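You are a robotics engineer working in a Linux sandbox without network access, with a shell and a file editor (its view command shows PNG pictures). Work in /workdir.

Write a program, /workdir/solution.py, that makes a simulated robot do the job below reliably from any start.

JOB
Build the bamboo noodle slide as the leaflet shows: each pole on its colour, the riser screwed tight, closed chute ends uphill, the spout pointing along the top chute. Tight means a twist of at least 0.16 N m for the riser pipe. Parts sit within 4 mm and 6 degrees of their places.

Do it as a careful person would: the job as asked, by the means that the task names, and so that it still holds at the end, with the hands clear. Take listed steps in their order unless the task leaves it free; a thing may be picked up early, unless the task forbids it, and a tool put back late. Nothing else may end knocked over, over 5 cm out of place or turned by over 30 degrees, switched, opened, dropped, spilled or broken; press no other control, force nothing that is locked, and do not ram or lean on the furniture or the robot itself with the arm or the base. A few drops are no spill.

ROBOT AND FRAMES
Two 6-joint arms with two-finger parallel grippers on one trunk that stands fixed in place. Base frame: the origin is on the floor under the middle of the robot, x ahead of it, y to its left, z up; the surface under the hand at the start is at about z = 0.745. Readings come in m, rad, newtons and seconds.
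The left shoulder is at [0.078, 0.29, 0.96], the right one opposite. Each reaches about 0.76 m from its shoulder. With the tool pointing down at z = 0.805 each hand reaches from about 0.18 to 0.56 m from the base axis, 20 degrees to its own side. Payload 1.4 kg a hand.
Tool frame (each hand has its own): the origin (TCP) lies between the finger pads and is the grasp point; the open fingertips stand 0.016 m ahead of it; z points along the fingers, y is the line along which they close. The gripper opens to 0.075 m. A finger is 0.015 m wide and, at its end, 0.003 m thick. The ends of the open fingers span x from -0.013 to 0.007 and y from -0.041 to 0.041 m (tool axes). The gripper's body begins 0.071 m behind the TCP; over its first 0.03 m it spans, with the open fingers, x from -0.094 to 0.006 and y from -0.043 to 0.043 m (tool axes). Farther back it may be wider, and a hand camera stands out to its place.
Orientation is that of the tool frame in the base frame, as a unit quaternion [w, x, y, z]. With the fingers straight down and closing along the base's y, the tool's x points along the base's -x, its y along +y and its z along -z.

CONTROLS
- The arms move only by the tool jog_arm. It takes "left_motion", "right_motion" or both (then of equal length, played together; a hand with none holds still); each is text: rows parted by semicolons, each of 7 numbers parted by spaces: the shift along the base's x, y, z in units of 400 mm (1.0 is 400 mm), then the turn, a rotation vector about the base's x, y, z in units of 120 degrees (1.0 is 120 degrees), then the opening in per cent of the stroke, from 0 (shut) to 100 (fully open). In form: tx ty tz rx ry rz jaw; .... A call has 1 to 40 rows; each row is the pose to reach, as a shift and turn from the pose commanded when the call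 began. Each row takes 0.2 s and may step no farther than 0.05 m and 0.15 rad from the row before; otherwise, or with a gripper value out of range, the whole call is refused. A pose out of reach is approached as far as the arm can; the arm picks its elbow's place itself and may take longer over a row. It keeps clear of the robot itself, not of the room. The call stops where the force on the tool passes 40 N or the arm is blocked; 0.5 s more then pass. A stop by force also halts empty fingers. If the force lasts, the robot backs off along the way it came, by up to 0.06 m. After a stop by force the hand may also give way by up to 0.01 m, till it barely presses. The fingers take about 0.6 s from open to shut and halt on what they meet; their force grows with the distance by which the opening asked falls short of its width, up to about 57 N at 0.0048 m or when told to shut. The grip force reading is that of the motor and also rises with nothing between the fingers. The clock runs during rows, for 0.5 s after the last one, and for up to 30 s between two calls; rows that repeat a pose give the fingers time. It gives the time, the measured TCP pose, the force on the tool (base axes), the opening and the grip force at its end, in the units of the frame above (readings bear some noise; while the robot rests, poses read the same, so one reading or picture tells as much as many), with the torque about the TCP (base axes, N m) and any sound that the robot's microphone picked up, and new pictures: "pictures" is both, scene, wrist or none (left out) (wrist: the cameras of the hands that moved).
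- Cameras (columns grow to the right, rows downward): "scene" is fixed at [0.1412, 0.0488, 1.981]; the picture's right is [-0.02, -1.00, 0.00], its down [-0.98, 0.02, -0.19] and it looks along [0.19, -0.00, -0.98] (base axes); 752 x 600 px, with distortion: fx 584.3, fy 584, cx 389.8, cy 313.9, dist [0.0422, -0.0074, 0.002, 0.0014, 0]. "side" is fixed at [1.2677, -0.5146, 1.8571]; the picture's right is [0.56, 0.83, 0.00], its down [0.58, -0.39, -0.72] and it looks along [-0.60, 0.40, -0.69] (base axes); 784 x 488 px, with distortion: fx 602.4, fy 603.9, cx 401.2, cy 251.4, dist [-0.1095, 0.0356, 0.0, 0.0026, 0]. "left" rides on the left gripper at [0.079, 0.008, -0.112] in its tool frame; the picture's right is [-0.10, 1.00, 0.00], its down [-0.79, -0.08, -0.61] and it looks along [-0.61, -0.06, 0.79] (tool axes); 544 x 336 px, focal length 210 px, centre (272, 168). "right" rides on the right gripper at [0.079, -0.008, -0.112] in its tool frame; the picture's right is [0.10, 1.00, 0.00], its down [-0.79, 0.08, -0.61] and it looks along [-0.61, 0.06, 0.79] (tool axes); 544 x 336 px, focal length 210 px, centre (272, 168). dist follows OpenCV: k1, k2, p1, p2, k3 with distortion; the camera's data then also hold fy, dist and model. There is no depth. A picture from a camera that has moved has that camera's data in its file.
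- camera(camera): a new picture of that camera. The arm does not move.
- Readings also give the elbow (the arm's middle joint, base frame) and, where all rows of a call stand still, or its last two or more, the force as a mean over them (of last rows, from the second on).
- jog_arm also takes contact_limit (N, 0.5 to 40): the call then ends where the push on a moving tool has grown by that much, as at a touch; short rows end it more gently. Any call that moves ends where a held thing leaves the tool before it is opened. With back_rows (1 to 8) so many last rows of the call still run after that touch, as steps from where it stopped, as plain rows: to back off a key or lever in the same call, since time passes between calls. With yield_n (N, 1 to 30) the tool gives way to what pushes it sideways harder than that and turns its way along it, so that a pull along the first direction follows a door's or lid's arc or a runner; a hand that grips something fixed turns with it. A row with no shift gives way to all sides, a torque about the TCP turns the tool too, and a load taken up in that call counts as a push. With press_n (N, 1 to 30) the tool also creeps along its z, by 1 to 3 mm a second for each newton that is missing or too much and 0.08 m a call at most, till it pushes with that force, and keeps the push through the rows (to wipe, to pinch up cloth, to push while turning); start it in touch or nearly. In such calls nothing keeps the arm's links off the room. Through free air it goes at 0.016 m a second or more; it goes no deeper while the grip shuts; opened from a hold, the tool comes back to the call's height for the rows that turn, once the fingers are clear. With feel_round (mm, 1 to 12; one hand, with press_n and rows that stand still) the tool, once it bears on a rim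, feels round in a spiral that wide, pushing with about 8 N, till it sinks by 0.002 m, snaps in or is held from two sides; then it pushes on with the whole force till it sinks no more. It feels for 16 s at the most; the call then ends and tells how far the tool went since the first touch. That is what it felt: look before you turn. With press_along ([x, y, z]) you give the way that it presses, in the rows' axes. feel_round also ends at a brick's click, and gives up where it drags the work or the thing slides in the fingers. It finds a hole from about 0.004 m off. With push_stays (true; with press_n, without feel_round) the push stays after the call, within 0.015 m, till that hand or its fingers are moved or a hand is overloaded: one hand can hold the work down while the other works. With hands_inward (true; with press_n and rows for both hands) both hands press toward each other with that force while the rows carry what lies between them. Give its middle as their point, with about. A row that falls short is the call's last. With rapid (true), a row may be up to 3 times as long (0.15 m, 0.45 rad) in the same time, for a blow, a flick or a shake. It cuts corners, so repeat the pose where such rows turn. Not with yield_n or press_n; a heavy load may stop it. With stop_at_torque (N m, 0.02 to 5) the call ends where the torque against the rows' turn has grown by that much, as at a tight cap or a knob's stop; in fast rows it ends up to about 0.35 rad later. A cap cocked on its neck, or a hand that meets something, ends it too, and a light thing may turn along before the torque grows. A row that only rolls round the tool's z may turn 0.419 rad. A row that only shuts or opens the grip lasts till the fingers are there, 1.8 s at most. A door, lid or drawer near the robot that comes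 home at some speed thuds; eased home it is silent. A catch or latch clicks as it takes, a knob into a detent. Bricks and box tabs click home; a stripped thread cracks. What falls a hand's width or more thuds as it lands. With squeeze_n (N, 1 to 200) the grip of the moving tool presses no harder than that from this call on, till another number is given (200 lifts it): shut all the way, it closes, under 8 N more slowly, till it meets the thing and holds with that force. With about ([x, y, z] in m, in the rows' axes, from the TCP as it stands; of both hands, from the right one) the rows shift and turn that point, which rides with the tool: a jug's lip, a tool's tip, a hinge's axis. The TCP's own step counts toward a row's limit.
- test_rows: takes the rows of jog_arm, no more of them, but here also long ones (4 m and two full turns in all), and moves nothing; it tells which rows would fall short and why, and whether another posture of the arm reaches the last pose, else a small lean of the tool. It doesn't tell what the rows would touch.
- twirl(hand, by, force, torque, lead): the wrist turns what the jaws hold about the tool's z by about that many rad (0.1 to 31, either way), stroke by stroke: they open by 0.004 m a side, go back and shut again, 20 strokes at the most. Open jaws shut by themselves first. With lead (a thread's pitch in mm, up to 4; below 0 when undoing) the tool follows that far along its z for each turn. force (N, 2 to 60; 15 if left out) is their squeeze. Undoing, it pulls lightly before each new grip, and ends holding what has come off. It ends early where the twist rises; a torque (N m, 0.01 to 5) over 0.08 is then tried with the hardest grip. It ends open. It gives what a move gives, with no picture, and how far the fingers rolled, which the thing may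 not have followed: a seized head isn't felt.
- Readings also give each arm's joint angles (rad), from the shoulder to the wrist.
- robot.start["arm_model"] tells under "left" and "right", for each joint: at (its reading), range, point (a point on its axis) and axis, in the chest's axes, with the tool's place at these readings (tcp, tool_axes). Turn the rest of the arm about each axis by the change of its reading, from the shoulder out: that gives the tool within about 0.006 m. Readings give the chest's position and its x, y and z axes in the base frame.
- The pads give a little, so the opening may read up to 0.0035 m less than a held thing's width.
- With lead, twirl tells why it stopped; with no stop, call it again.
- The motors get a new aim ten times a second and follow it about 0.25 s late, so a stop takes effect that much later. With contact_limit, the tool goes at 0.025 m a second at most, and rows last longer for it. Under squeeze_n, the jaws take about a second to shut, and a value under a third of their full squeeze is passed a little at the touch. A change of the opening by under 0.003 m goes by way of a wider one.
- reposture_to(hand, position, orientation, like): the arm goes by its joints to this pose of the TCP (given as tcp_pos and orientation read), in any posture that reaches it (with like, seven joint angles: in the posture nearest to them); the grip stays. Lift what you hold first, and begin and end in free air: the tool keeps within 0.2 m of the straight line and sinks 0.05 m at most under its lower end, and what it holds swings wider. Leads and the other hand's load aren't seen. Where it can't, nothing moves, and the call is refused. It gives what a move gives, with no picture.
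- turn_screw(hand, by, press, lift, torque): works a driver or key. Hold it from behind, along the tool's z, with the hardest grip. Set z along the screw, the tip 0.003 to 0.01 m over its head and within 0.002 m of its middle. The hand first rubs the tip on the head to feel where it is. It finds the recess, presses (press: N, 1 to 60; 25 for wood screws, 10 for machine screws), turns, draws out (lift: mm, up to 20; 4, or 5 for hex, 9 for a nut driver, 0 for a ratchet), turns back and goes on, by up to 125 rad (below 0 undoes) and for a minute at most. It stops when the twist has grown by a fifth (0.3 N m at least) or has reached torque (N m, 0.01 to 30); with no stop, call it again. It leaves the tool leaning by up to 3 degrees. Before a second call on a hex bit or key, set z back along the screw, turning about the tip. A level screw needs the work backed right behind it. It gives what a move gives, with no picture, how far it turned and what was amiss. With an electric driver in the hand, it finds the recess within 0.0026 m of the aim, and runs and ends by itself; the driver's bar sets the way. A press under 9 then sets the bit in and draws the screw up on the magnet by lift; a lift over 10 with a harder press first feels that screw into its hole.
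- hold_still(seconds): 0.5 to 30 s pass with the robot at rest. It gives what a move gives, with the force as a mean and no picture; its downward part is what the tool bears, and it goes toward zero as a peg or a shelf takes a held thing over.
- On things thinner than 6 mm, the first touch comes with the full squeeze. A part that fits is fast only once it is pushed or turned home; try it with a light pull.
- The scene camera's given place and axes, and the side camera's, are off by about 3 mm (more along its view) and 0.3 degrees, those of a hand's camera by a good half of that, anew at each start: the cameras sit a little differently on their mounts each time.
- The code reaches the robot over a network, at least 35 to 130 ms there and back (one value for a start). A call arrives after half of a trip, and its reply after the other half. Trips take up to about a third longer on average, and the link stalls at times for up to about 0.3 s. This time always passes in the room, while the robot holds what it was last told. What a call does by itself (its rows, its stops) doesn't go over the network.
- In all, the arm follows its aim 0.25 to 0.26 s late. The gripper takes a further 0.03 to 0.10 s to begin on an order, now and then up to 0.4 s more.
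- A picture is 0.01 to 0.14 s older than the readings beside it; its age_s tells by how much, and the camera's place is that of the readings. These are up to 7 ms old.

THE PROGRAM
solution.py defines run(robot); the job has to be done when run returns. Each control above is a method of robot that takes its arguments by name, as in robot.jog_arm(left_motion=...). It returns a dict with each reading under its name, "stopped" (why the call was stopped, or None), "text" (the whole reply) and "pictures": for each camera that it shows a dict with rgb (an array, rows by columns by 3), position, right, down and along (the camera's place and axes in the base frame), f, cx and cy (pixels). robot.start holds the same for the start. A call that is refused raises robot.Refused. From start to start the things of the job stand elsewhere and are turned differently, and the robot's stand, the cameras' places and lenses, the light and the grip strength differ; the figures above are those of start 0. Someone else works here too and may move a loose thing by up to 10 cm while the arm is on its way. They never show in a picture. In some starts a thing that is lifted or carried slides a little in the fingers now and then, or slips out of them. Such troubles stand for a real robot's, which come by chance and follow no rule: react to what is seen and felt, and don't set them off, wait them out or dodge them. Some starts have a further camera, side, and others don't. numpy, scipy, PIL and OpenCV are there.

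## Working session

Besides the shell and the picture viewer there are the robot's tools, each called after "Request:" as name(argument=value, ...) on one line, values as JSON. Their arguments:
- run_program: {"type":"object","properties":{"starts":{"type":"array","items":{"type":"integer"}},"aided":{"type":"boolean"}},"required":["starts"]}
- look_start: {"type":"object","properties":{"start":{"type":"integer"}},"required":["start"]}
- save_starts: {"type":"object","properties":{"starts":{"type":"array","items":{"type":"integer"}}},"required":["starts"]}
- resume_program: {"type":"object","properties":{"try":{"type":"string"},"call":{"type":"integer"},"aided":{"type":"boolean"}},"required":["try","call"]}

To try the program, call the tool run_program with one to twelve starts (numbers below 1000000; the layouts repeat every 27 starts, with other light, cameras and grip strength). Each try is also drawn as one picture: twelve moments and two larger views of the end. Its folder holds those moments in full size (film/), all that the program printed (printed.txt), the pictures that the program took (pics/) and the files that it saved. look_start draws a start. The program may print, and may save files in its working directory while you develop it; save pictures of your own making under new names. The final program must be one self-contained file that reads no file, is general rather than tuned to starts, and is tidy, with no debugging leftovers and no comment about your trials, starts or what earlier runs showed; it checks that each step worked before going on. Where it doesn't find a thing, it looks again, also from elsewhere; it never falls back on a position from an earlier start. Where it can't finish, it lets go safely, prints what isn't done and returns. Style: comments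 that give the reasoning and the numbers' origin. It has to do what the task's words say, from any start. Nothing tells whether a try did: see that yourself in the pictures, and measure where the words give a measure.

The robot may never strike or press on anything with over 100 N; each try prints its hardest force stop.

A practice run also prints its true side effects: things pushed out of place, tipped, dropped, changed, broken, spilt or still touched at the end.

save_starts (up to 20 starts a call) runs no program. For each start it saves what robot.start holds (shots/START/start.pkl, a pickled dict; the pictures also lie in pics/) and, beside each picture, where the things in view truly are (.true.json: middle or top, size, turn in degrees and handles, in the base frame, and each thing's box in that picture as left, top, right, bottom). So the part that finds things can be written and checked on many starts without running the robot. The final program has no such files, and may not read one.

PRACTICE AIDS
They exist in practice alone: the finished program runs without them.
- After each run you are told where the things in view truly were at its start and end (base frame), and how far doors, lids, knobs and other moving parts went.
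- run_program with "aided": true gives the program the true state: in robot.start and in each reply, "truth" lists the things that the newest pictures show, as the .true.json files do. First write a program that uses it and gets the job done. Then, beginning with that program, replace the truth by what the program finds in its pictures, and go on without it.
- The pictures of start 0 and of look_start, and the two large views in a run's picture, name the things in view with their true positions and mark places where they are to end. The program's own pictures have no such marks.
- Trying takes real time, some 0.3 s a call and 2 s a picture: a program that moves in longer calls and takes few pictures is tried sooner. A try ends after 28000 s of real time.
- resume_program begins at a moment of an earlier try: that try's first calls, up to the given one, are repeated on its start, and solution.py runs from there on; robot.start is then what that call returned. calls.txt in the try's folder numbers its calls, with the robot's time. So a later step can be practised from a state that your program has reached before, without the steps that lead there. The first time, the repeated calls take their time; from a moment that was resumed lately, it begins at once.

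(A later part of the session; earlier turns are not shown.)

View /workdir/v/all0.png

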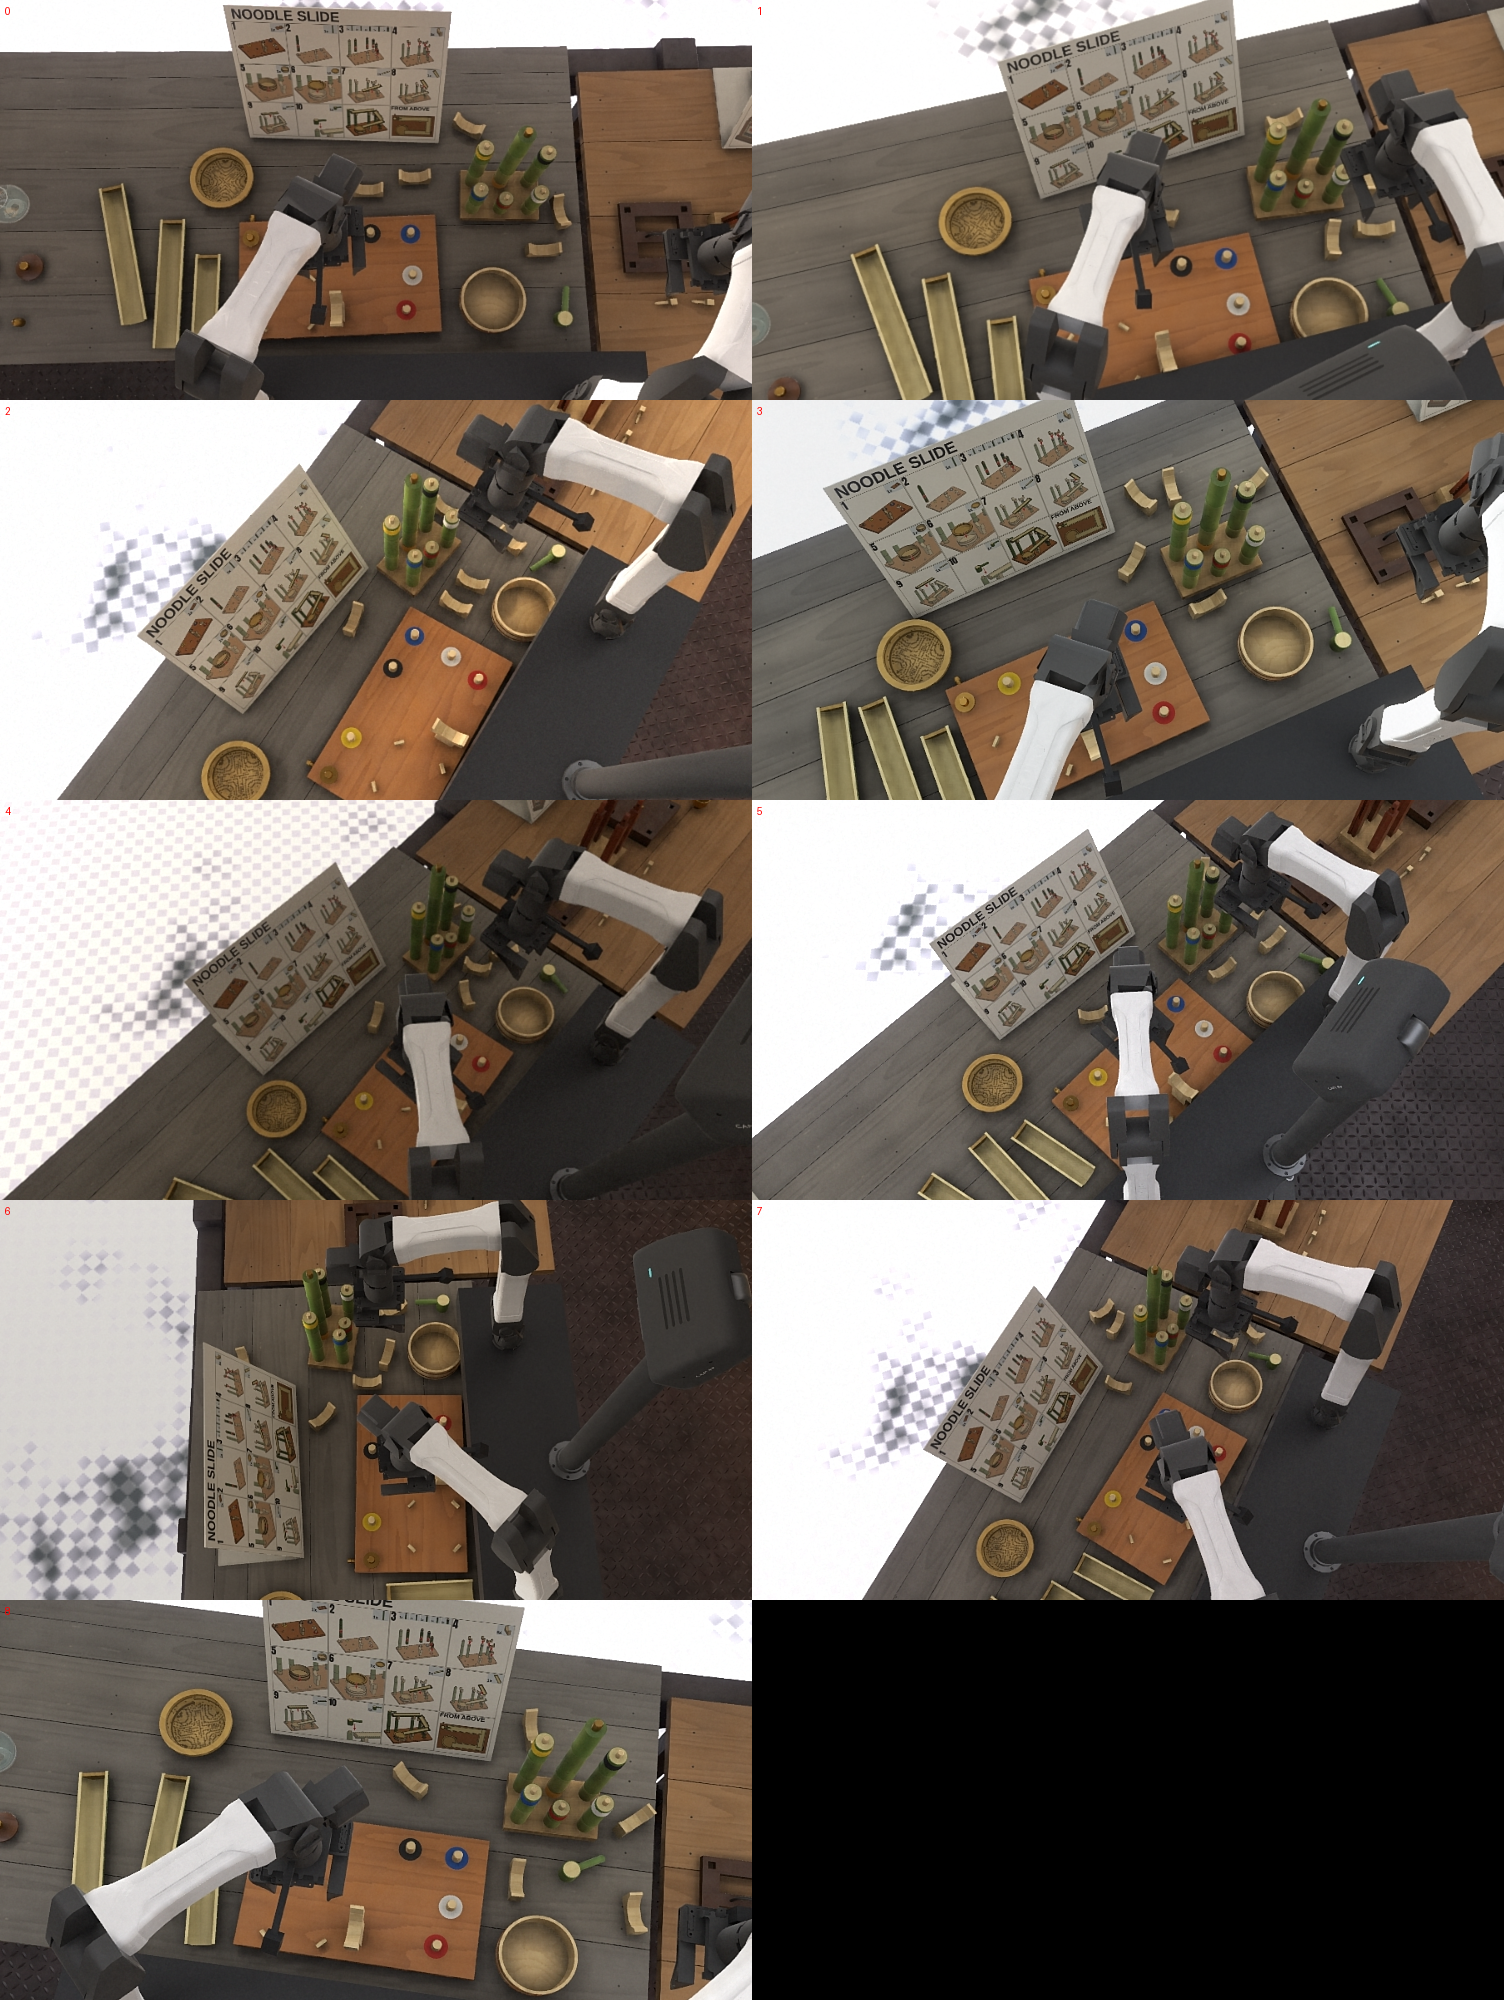

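View /workdir/v/all1.png

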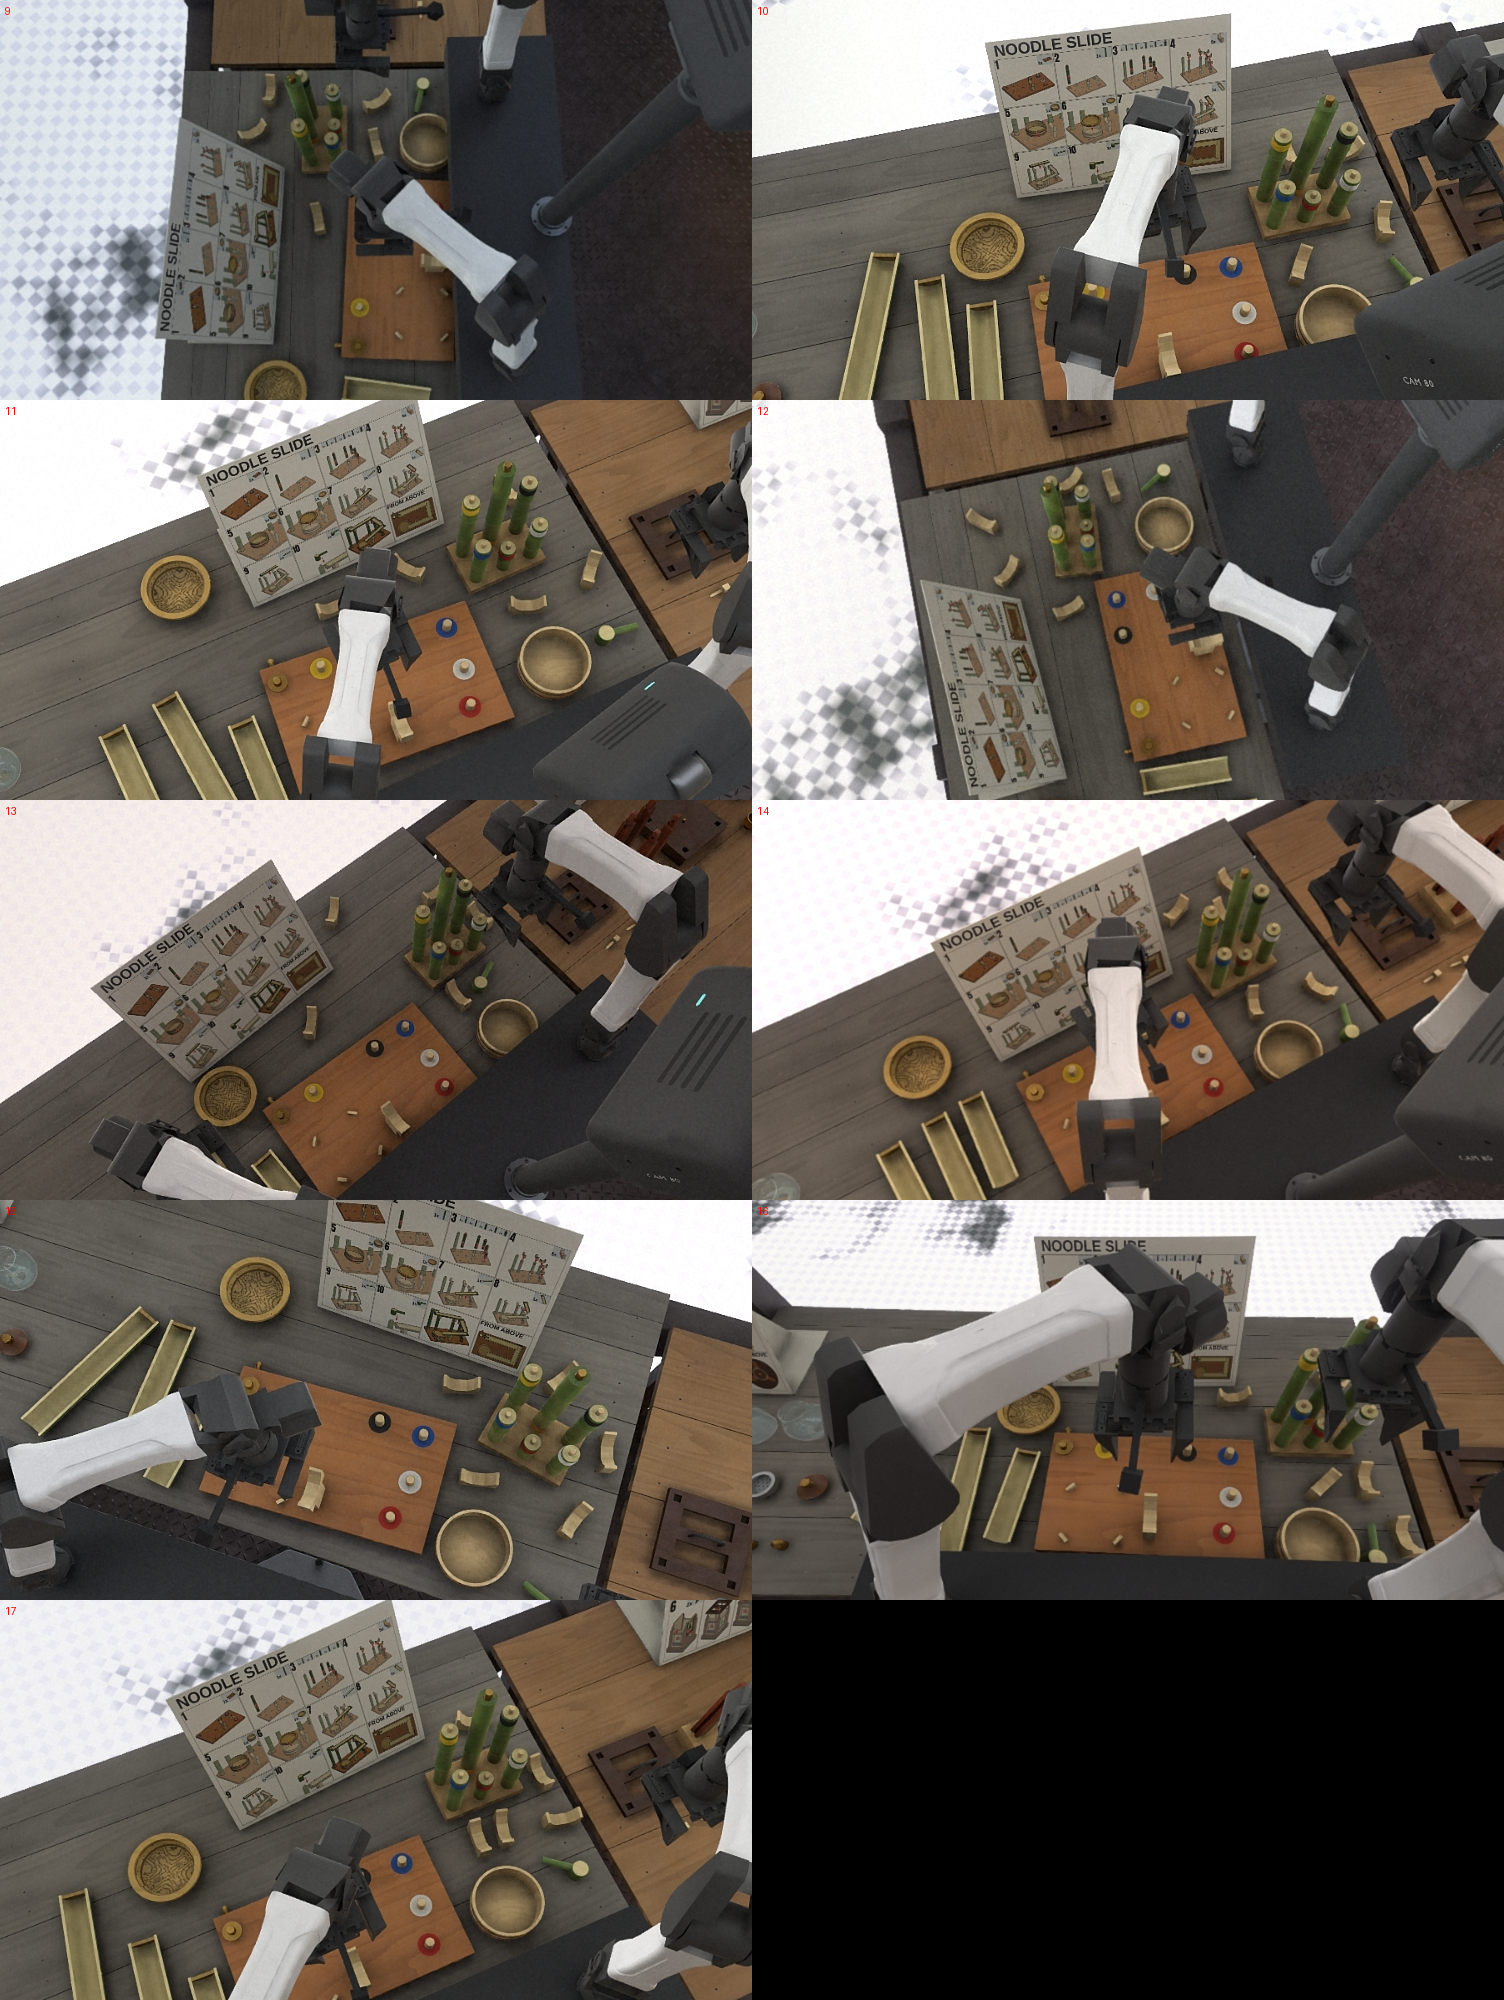

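View /workdir/v/all2.png

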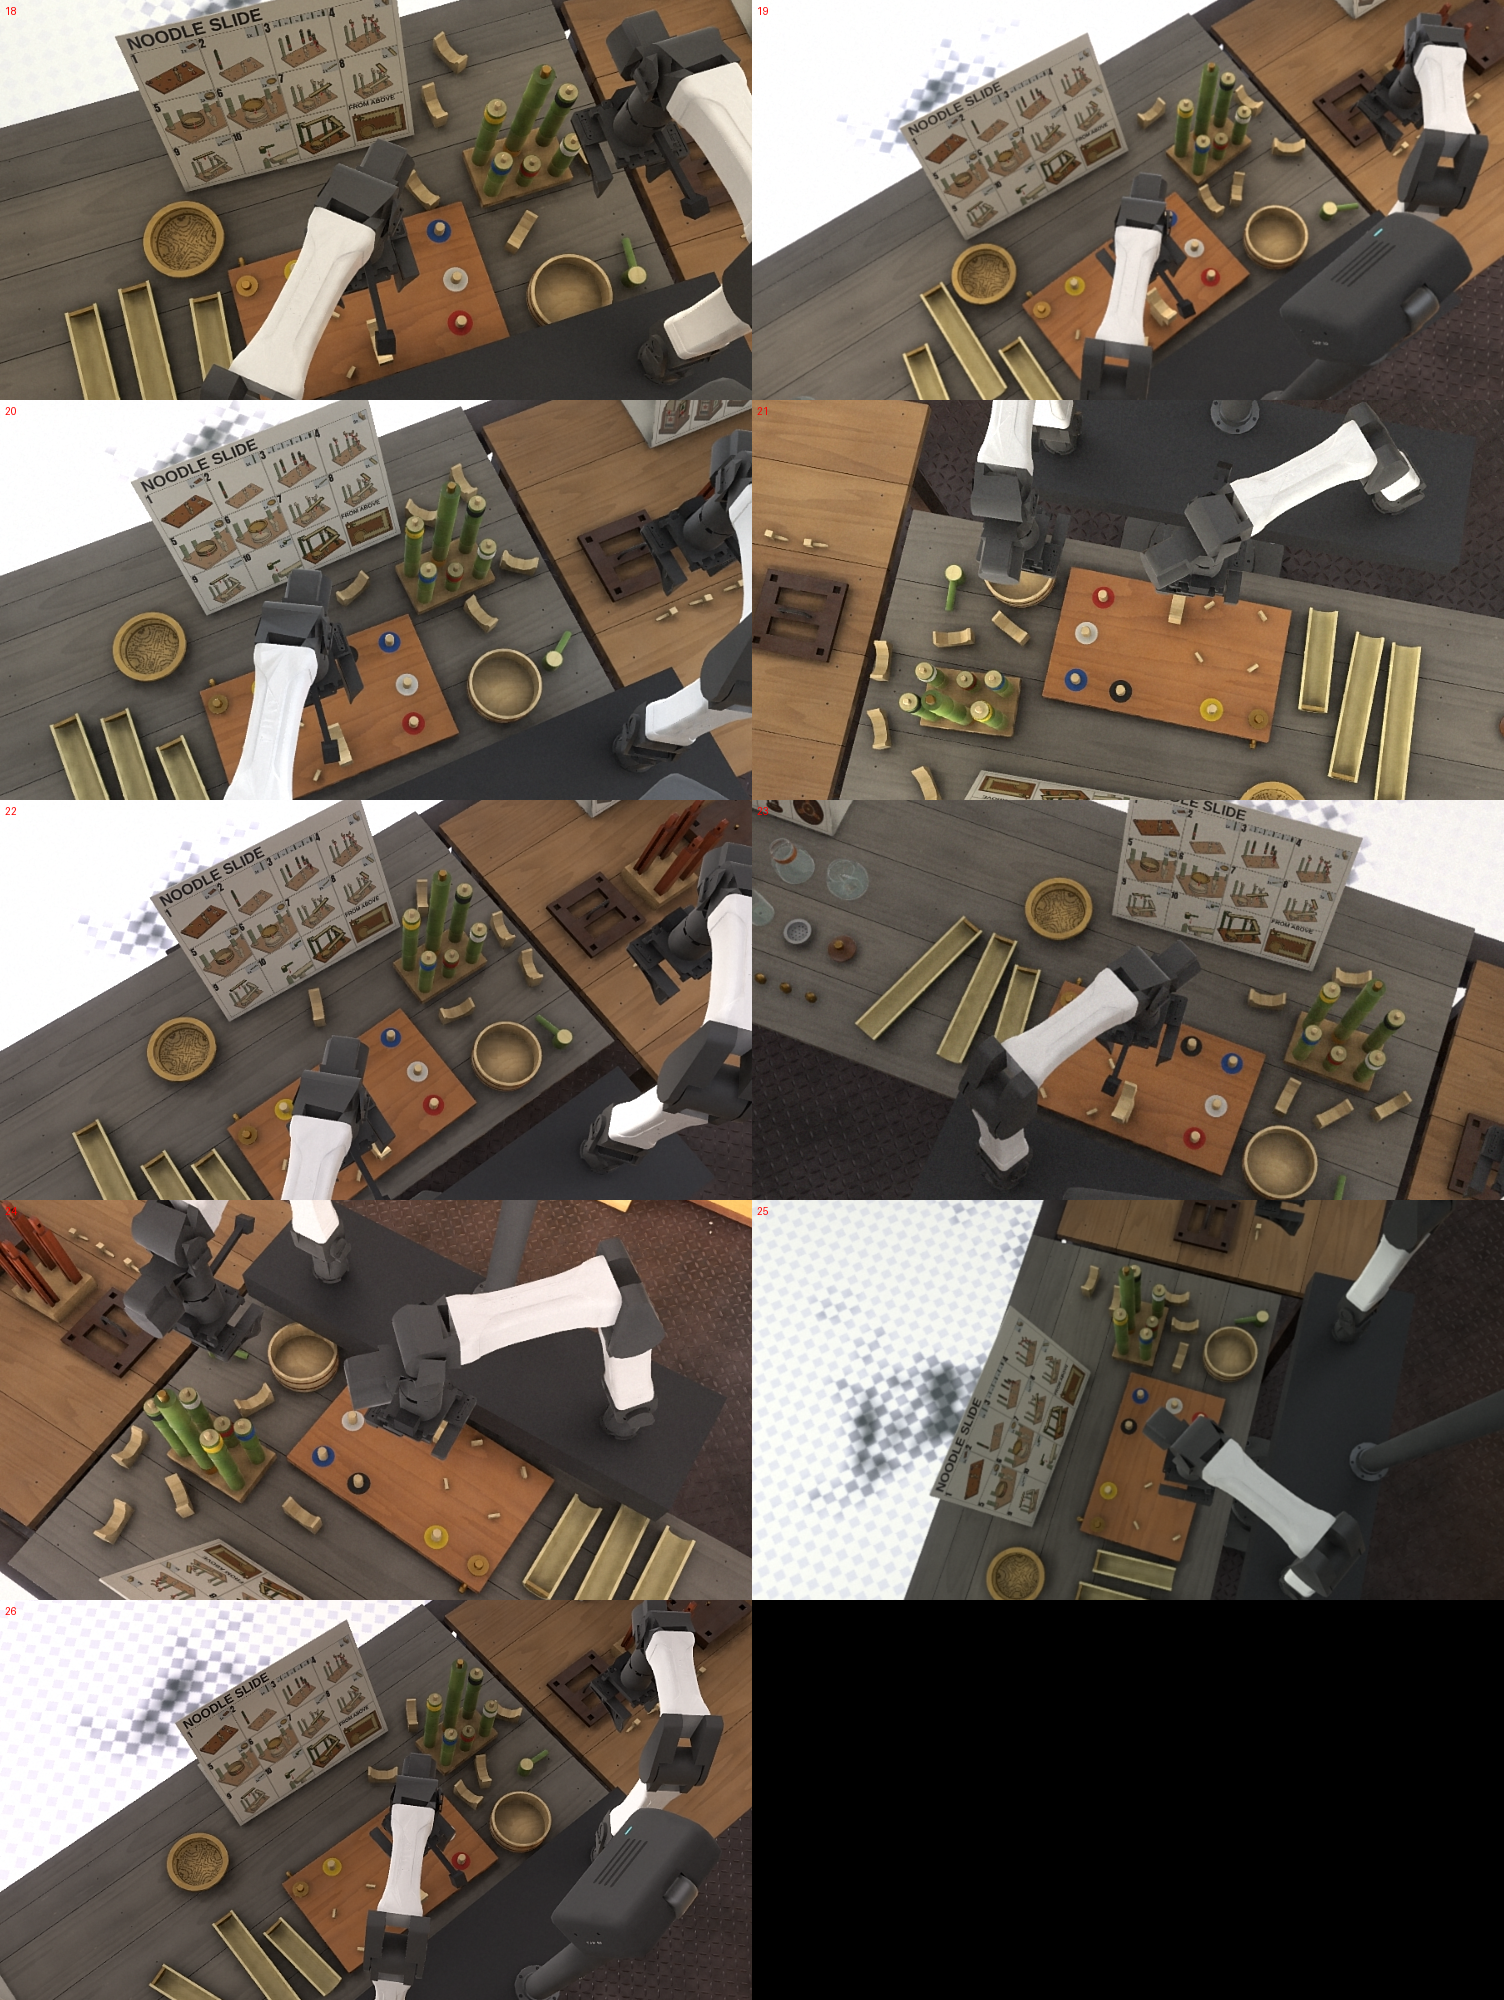

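```bash
cd /workdir; cat > stats.py <<'E'
import json,glob,pickle,numpy as np,collections
np.set_printoptions(precision=3,suppress=True)
R=collections.defaultdict(list)
for s in range(27):
    T={}
    for f in glob.glob(f'shots/{s}/pics/*.true.json'):
        for t in json.load(open(f))['things']:
            T[(t['name'],tuple(t['centre']))]=t
    for t in T.values(): R[t['name']].append(t['centre']+[t['yaw']]+t['size']+t['foot_top_z'])
    st=pickle.load(open(f'shots/{s}/start.pkl','rb'))
    P=st['pictures']
    print(s,list(P),P['scene']['position'],P['scene']['f'],P['scene']['rgb'].shape[:2],P['left']['f'],P['left']['rgb'].shape[:2],st['left_tcp_pos'],st['right_tcp_pos'],st['chest position'][2], P['side']['position'] if 'side' in P else '')
for k,v in R.items():
    v=np.array(v); print(k,len(v),v.min(0),v.max(0))
E
python3 stats.py
```

```text
0 ['scene', 'right', 'left', 'side'] [0.141 0.049 1.981] 584.3 (600, 752) 209.9 (336, 544) [0.2996, 0.1453, 0.9993] [0.2615, -0.4598, 0.997] 0.9601 [ 1.268 -0.515  1.857]
1 ['scene', 'right', 'left', 'side'] [-0.06   0.208  2.241] 832.9 (600, 752) 209.9 (336, 544) [0.3113, 0.1188, 0.9996] [0.3063, -0.3005, 0.9973] 0.96 [0.974 0.409 1.639]
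2 ['scene', 'right', 'left', 'side'] [0.245 0.221 1.921] 563.3 (600, 752) 209.9 (336, 544) [0.2866, 0.4196, 0.9957] [0.3038, -0.2981, 0.9958] 0.9599 [0.059 0.903 1.95 ]
3 ['scene', 'right', 'left', 'side'] [0.136 0.079 1.962] 656.6 (600, 752) 209.9 (336, 544) [0.2568, 0.0911, 0.9991] [0.2484, -0.4777, 0.9975] 0.96 [0.987 0.782 1.99 ]
4 ['scene', 'right', 'left', 'side'] [0.12  0.341 1.937] 531.8 (600, 752) 209.9 (336, 544) [0.269, 0.0494, 0.9997] [0.288, -0.2685, 1.0233] 0.9599 [ 0.742 -0.765  1.53 ]
5 ['scene', 'right', 'left', 'side'] [-0.034  0.393  2.277] 696.9 (600, 752) 209.9 (336, 544) [0.2653, 0.0688, 0.9999] [0.3062, -0.3004, 0.9969] 0.96 [ 1.596 -0.636  2.017]
6 ['scene', 'right', 'left', 'side'] [0.357 0.372 2.233] 653.5 (600, 752) 209.9 (336, 544) [0.2708, 0.038, 0.9999] [0.306, -0.3003, 0.9973] 0.9599 [-0.164 -0.81   1.088]
7 ['scene', 'right', 'left', 'side'] [0.295 0.212 1.924] 468.5 (600, 752) 209.9 (336, 544) [0.2697, 0.0474, 0.9995] [0.3223, -0.3037, 0.9995] 0.9601 [-0.469 -1.128  1.961]
8 ['scene', 'right', 'left', 'side'] [ 0.097 -0.089  1.941] 681.0 (600, 752) 209.9 (336, 544) [0.2677, 0.0586, 0.9995] [0.2123, -0.5125, 0.9989] 0.9599 [ 0.666 -0.817  1.515]
9 ['scene', 'right', 'left', 'side'] [0.305 0.301 1.945] 523.9 (600, 752) 209.9 (336, 544) [0.2677, 0.0569, 0.9995] [0.3059, -0.3002, 0.9975] 0.9601 [-0.052 -0.838  1.092]
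10 ['scene', 'right', 'left', 'side'] [-0.092  0.262  1.904] 685.1 (600, 752) 209.9 (336, 544) [0.3086, 0.1267, 0.9996] [0.3019, -0.3, 0.9982] 0.9601 [ 1.024 -0.875  2.215]
11 ['scene', 'right', 'left', 'side'] [-0.069  0.282  2.265] 832.9 (600, 752) 209.9 (336, 544) [0.3059, 0.1299, 0.9995] [0.2518, -0.4738, 0.9982] 0.9601 [0.795 0.893 1.549]
12 ['scene', 'right', 'left', 'side'] [0.472 0.408 2.295] 700.6 (600, 752) 209.9 (336, 544) [0.262, 0.0764, 0.9993] [0.2518, -0.4782, 0.9969] 0.96 [-0.177 -0.552  2.045]
13 ['scene', 'right', 'left', 'side'] [0.066 0.252 1.906] 528.3 (600, 752) 209.9 (336, 544) [0.2802, 0.436, 0.9977] [0.3064, -0.3007, 0.9976] 0.9599 [0.927 0.486 1.727]
14 ['scene', 'right', 'left', 'side'] [0.001 0.313 1.917] 587.0 (600, 752) 209.9 (336, 544) [0.2929, 0.1597, 0.9992] [0.3063, -0.2982, 0.9984] 0.96 [ 1.573 -0.485  2.057]
15 ['scene', 'right', 'left', 'side'] [ 0.176 -0.243  1.927] 646.1 (600, 752) 209.9 (336, 544) [0.2723, -0.0017, 1.0] [0.187, -0.5256, 0.9982] 0.9601 [ 1.327 -0.293  1.967]
16 ['scene', 'right', 'left', 'side'] [0.018 0.002 1.487] 394.3 (600, 752) 209.9 (336, 544) [0.2727, 0.0095, 1.0006] [0.3085, -0.3021, 0.9977] 0.96 [0.857 0.333 1.774]
17 ['scene', 'right', 'left', 'side'] [0.104 0.059 1.916] 630.1 (600, 752) 209.9 (336, 544) [0.2673, 0.0583, 0.9997] [0.2219, -0.5068, 0.9989] 0.9601 [ 0.664 -1.137  2.24 ]
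18 ['scene', 'right', 'left', 'side'] [0.079 0.127 1.917] 693.4 (600, 752) 209.9 (336, 544) [0.2605, 0.0843, 0.9993] [0.306, -0.2983, 0.9961] 0.9598 [ 0.885 -0.943  1.664]
19 ['scene', 'right', 'left', 'side'] [-0.064  0.337  2.241] 731.4 (600, 752) 209.9 (336, 544) [0.261, 0.0783, 0.9994] [0.2297, -0.501, 0.9982] 0.9599 [0.199 0.944 1.443]
20 ['scene', 'right', 'left', 'side'] [0.084 0.133 1.943] 646.7 (600, 752) 209.9 (336, 544) [0.3013, 0.1417, 0.9993] [0.2645, -0.4567, 0.9978] 0.9602 [ 0.986 -0.851  1.809]
21 ['scene', 'right', 'left', 'side'] [ 0.674 -0.034  2.278] 832.9 (600, 752) 209.9 (336, 544) [0.2719, -0.0037, 0.9993] [0.2742, -0.2834, 0.9988] 0.96 [ 0.045 -1.086  1.742]
22 ['scene', 'right', 'left', 'side'] [0.136 0.089 1.903] 600.6 (600, 752) 209.9 (336, 544) [0.2677, 0.0572, 0.9999] [0.2078, -0.5108, 1.0188] 0.9599 [0.163 0.755 1.531]
23 ['scene', 'right', 'left', 'side'] [-0.054  0.002  2.303] 832.9 (600, 752) 209.9 (336, 544) [0.2973, 0.151, 0.9991] [0.2661, -0.4564, 0.9984] 0.9601 [ 0.81  -0.679  1.517]
24 ['scene', 'right', 'left', 'side'] [0.687 0.238 1.878] 661.4 (600, 752) 209.9 (336, 544) [0.27, 0.0435, 0.9998] [0.3061, -0.2981, 0.9968] 0.96 [0.043 0.247 1.878]
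25 ['scene', 'right', 'left', 'side'] [0.398 0.326 1.971] 495.0 (600, 752) 209.9 (336, 544) [0.2989, 0.1497, 0.9993] [0.2561, -0.4656, 0.9963] 0.9599 [-0.875 -1.28   2.251]
26 ['scene', 'right', 'left', 'side'] [-0.008  0.352  2.271] 706.8 (600, 752) 209.9 (336, 544) [0.2698, 0.0376, 0.9996] [0.2322, -0.4945, 0.9986] 0.96 [ 1.16  -0.72   1.854]
slide board 27 [  0.283  -0.047   0.803 -95.      0.42    0.266   0.116   0.745   0.861] [  0.429   0.157   0.803 -86.      0.42    0.266   0.116   0.745   0.861]
medium chute 27 [   0.274    0.305    0.757 -180.       0.27     0.052    0.024    0.745
    0.769] [  0.448   0.538   0.757 180.      0.27    0.052   0.024   0.745   0.769]
short chute 27 [   0.245    0.223    0.757 -180.       0.19     0.052    0.024    0.745
    0.769] [  0.402   0.462   0.757 180.      0.19    0.052   0.024   0.745   0.769]
long chute 27 [   0.279    0.393    0.757 -179.       0.3      0.052    0.024    0.745
    0.769] [  0.51    0.628   0.757 180.      0.3     0.052   0.024   0.745   0.769]
red banded pole 27 [   0.423   -0.384    0.808 -102.       0.03     0.03     0.086    0.765
    0.851] [  0.523  -0.17    0.808 -85.      0.03    0.03    0.086   0.765   0.851]
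chute fork 135 [   0.233   -0.55     0.765 -179.       0.022    0.068    0.04     0.745
    0.785] [  0.717   0.123   0.765 179.      0.022   0.068   0.04    0.745   0.785]
blue banded pole 27 [   0.423   -0.325    0.836 -102.       0.03     0.03     0.143    0.765
    0.908] [  0.524  -0.11    0.836 -85.      0.03    0.03    0.143   0.765   0.908]
white banded pole 27 [   0.423   -0.443    0.831 -102.       0.03     0.03     0.132    0.765
    0.897] [  0.527  -0.23    0.831 -85.      0.03    0.03    0.132   0.765   0.897]
yellow banded pole 27 [   0.483   -0.338    0.87  -102.       0.03     0.03     0.209    0.765
    0.974] [  0.584  -0.107   0.87  -85.      0.03    0.03    0.209   0.765   0.974]
black banded pole 27 [   0.483   -0.455    0.859 -102.       0.03     0.03     0.189    0.765
    0.954] [  0.587  -0.227   0.859 -85.      0.03    0.03    0.189   0.765   0.954]
bamboo spout 27 [   0.208   -0.486    0.762 -113.       0.085    0.032    0.034    0.745
    0.779] [  0.43   -0.267   0.762 169.      0.085   0.032   0.034   0.745   0.779]
wooden tub 27 [   0.204   -0.345    0.769 -100.       0.132    0.132    0.048    0.745
    0.793] [  0.31   -0.148   0.769 -84.      0.132   0.132   0.048   0.745   0.793]
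```

Request:
look_start(start=21)

```text
clock: 0.0
left_tcp_pos: [0.2719, -0.0037, 0.9993]
left_orientation: [-0.001, 0.003, 1.0, -0.002]
left_wrist_force: [-0.4, -0.4, 0.2]
left_moment: [0.01, -0.02, -0.01]
left_gripper_width: 0.075
left_grip_force: 0.0
left_joint angles: [0.869, 0.515, 0.0, 1.098, 1.527, 1.567, 0.864]
left_elbow: [0.1571, 0.1849, 1.19]
right_tcp_pos: [0.2742, -0.2834, 0.9988]
right_orientation: [0.002, 0.0, 1.0, 0.003]
right_wrist_force: [-0.8, 0.1, -0.7]
right_moment: [0.02, -0.02, 0.01]
right_gripper_width: 0.075
right_grip_force: 0.1
right_joint angles: [0.061, -0.052, 0.0, 1.801, 1.389, 1.566, 0.059]
right_elbow: [0.0661, -0.3, 1.224]
chest position: [-0.0001, -0.0001, 0.96]
chest axes: [[1.0, 0.0, 0.0], [0.0, 1.0, 0.0], [0.0, 0.0, 1.0]]
pictures: runs/003_start21/pics/000_scene.png, runs/003_start21/pics/000_right.png, runs/003_start21/pics/000_left.png, runs/003_start21/pics/000_side.png
```

```bash
cd /workdir; for c in left right side; do python3 -c "
import json
print([t['name'] for t in json.load(open('shots/21/pics/000_$c.true.json'))['things']])"; done; python3 -c "
from PIL import Image
im=Image.open('shots/21/pics/000_scene.png')
im.crop((90,190,700,490)).resize((1830,900),Image.LANCZOS).save('v/scene.png')
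W=Image.new('RGB',(1632,1008*2))
W.paste(Image.open('shots/21/pics/000_left.png').resize((1632,1008),Image.LANCZOS),(0,0))
W.paste(Image.open('shots/21/pics/000_right.png').resize((1632,1008),Image.LANCZOS),(0,1008))
W.save('v/w.png')
"
```

```text
['slide board', 'medium chute', 'short chute', 'long chute', 'red banded pole', 'chute fork', 'blue banded pole', 'chute fork', 'white banded pole', 'chute fork', 'yellow banded pole', 'chute fork', 'black banded pole', 'chute fork', 'bamboo spout', 'wooden tub']
['slide board', 'medium chute', 'short chute', 'long chute', 'red banded pole', 'chute fork', 'blue banded pole', 'chute fork', 'white banded pole', 'chute fork', 'yellow banded pole', 'chute fork', 'black banded pole', 'chute fork', 'bamboo spout', 'wooden tub']
['slide board', 'medium chute', 'short chute', 'long chute', 'red banded pole', 'chute fork', 'blue banded pole', 'chute fork', 'white banded pole', 'chute fork', 'yellow banded pole', 'chute fork', 'black banded pole', 'chute fork', 'bamboo spout', 'wooden tub']
```

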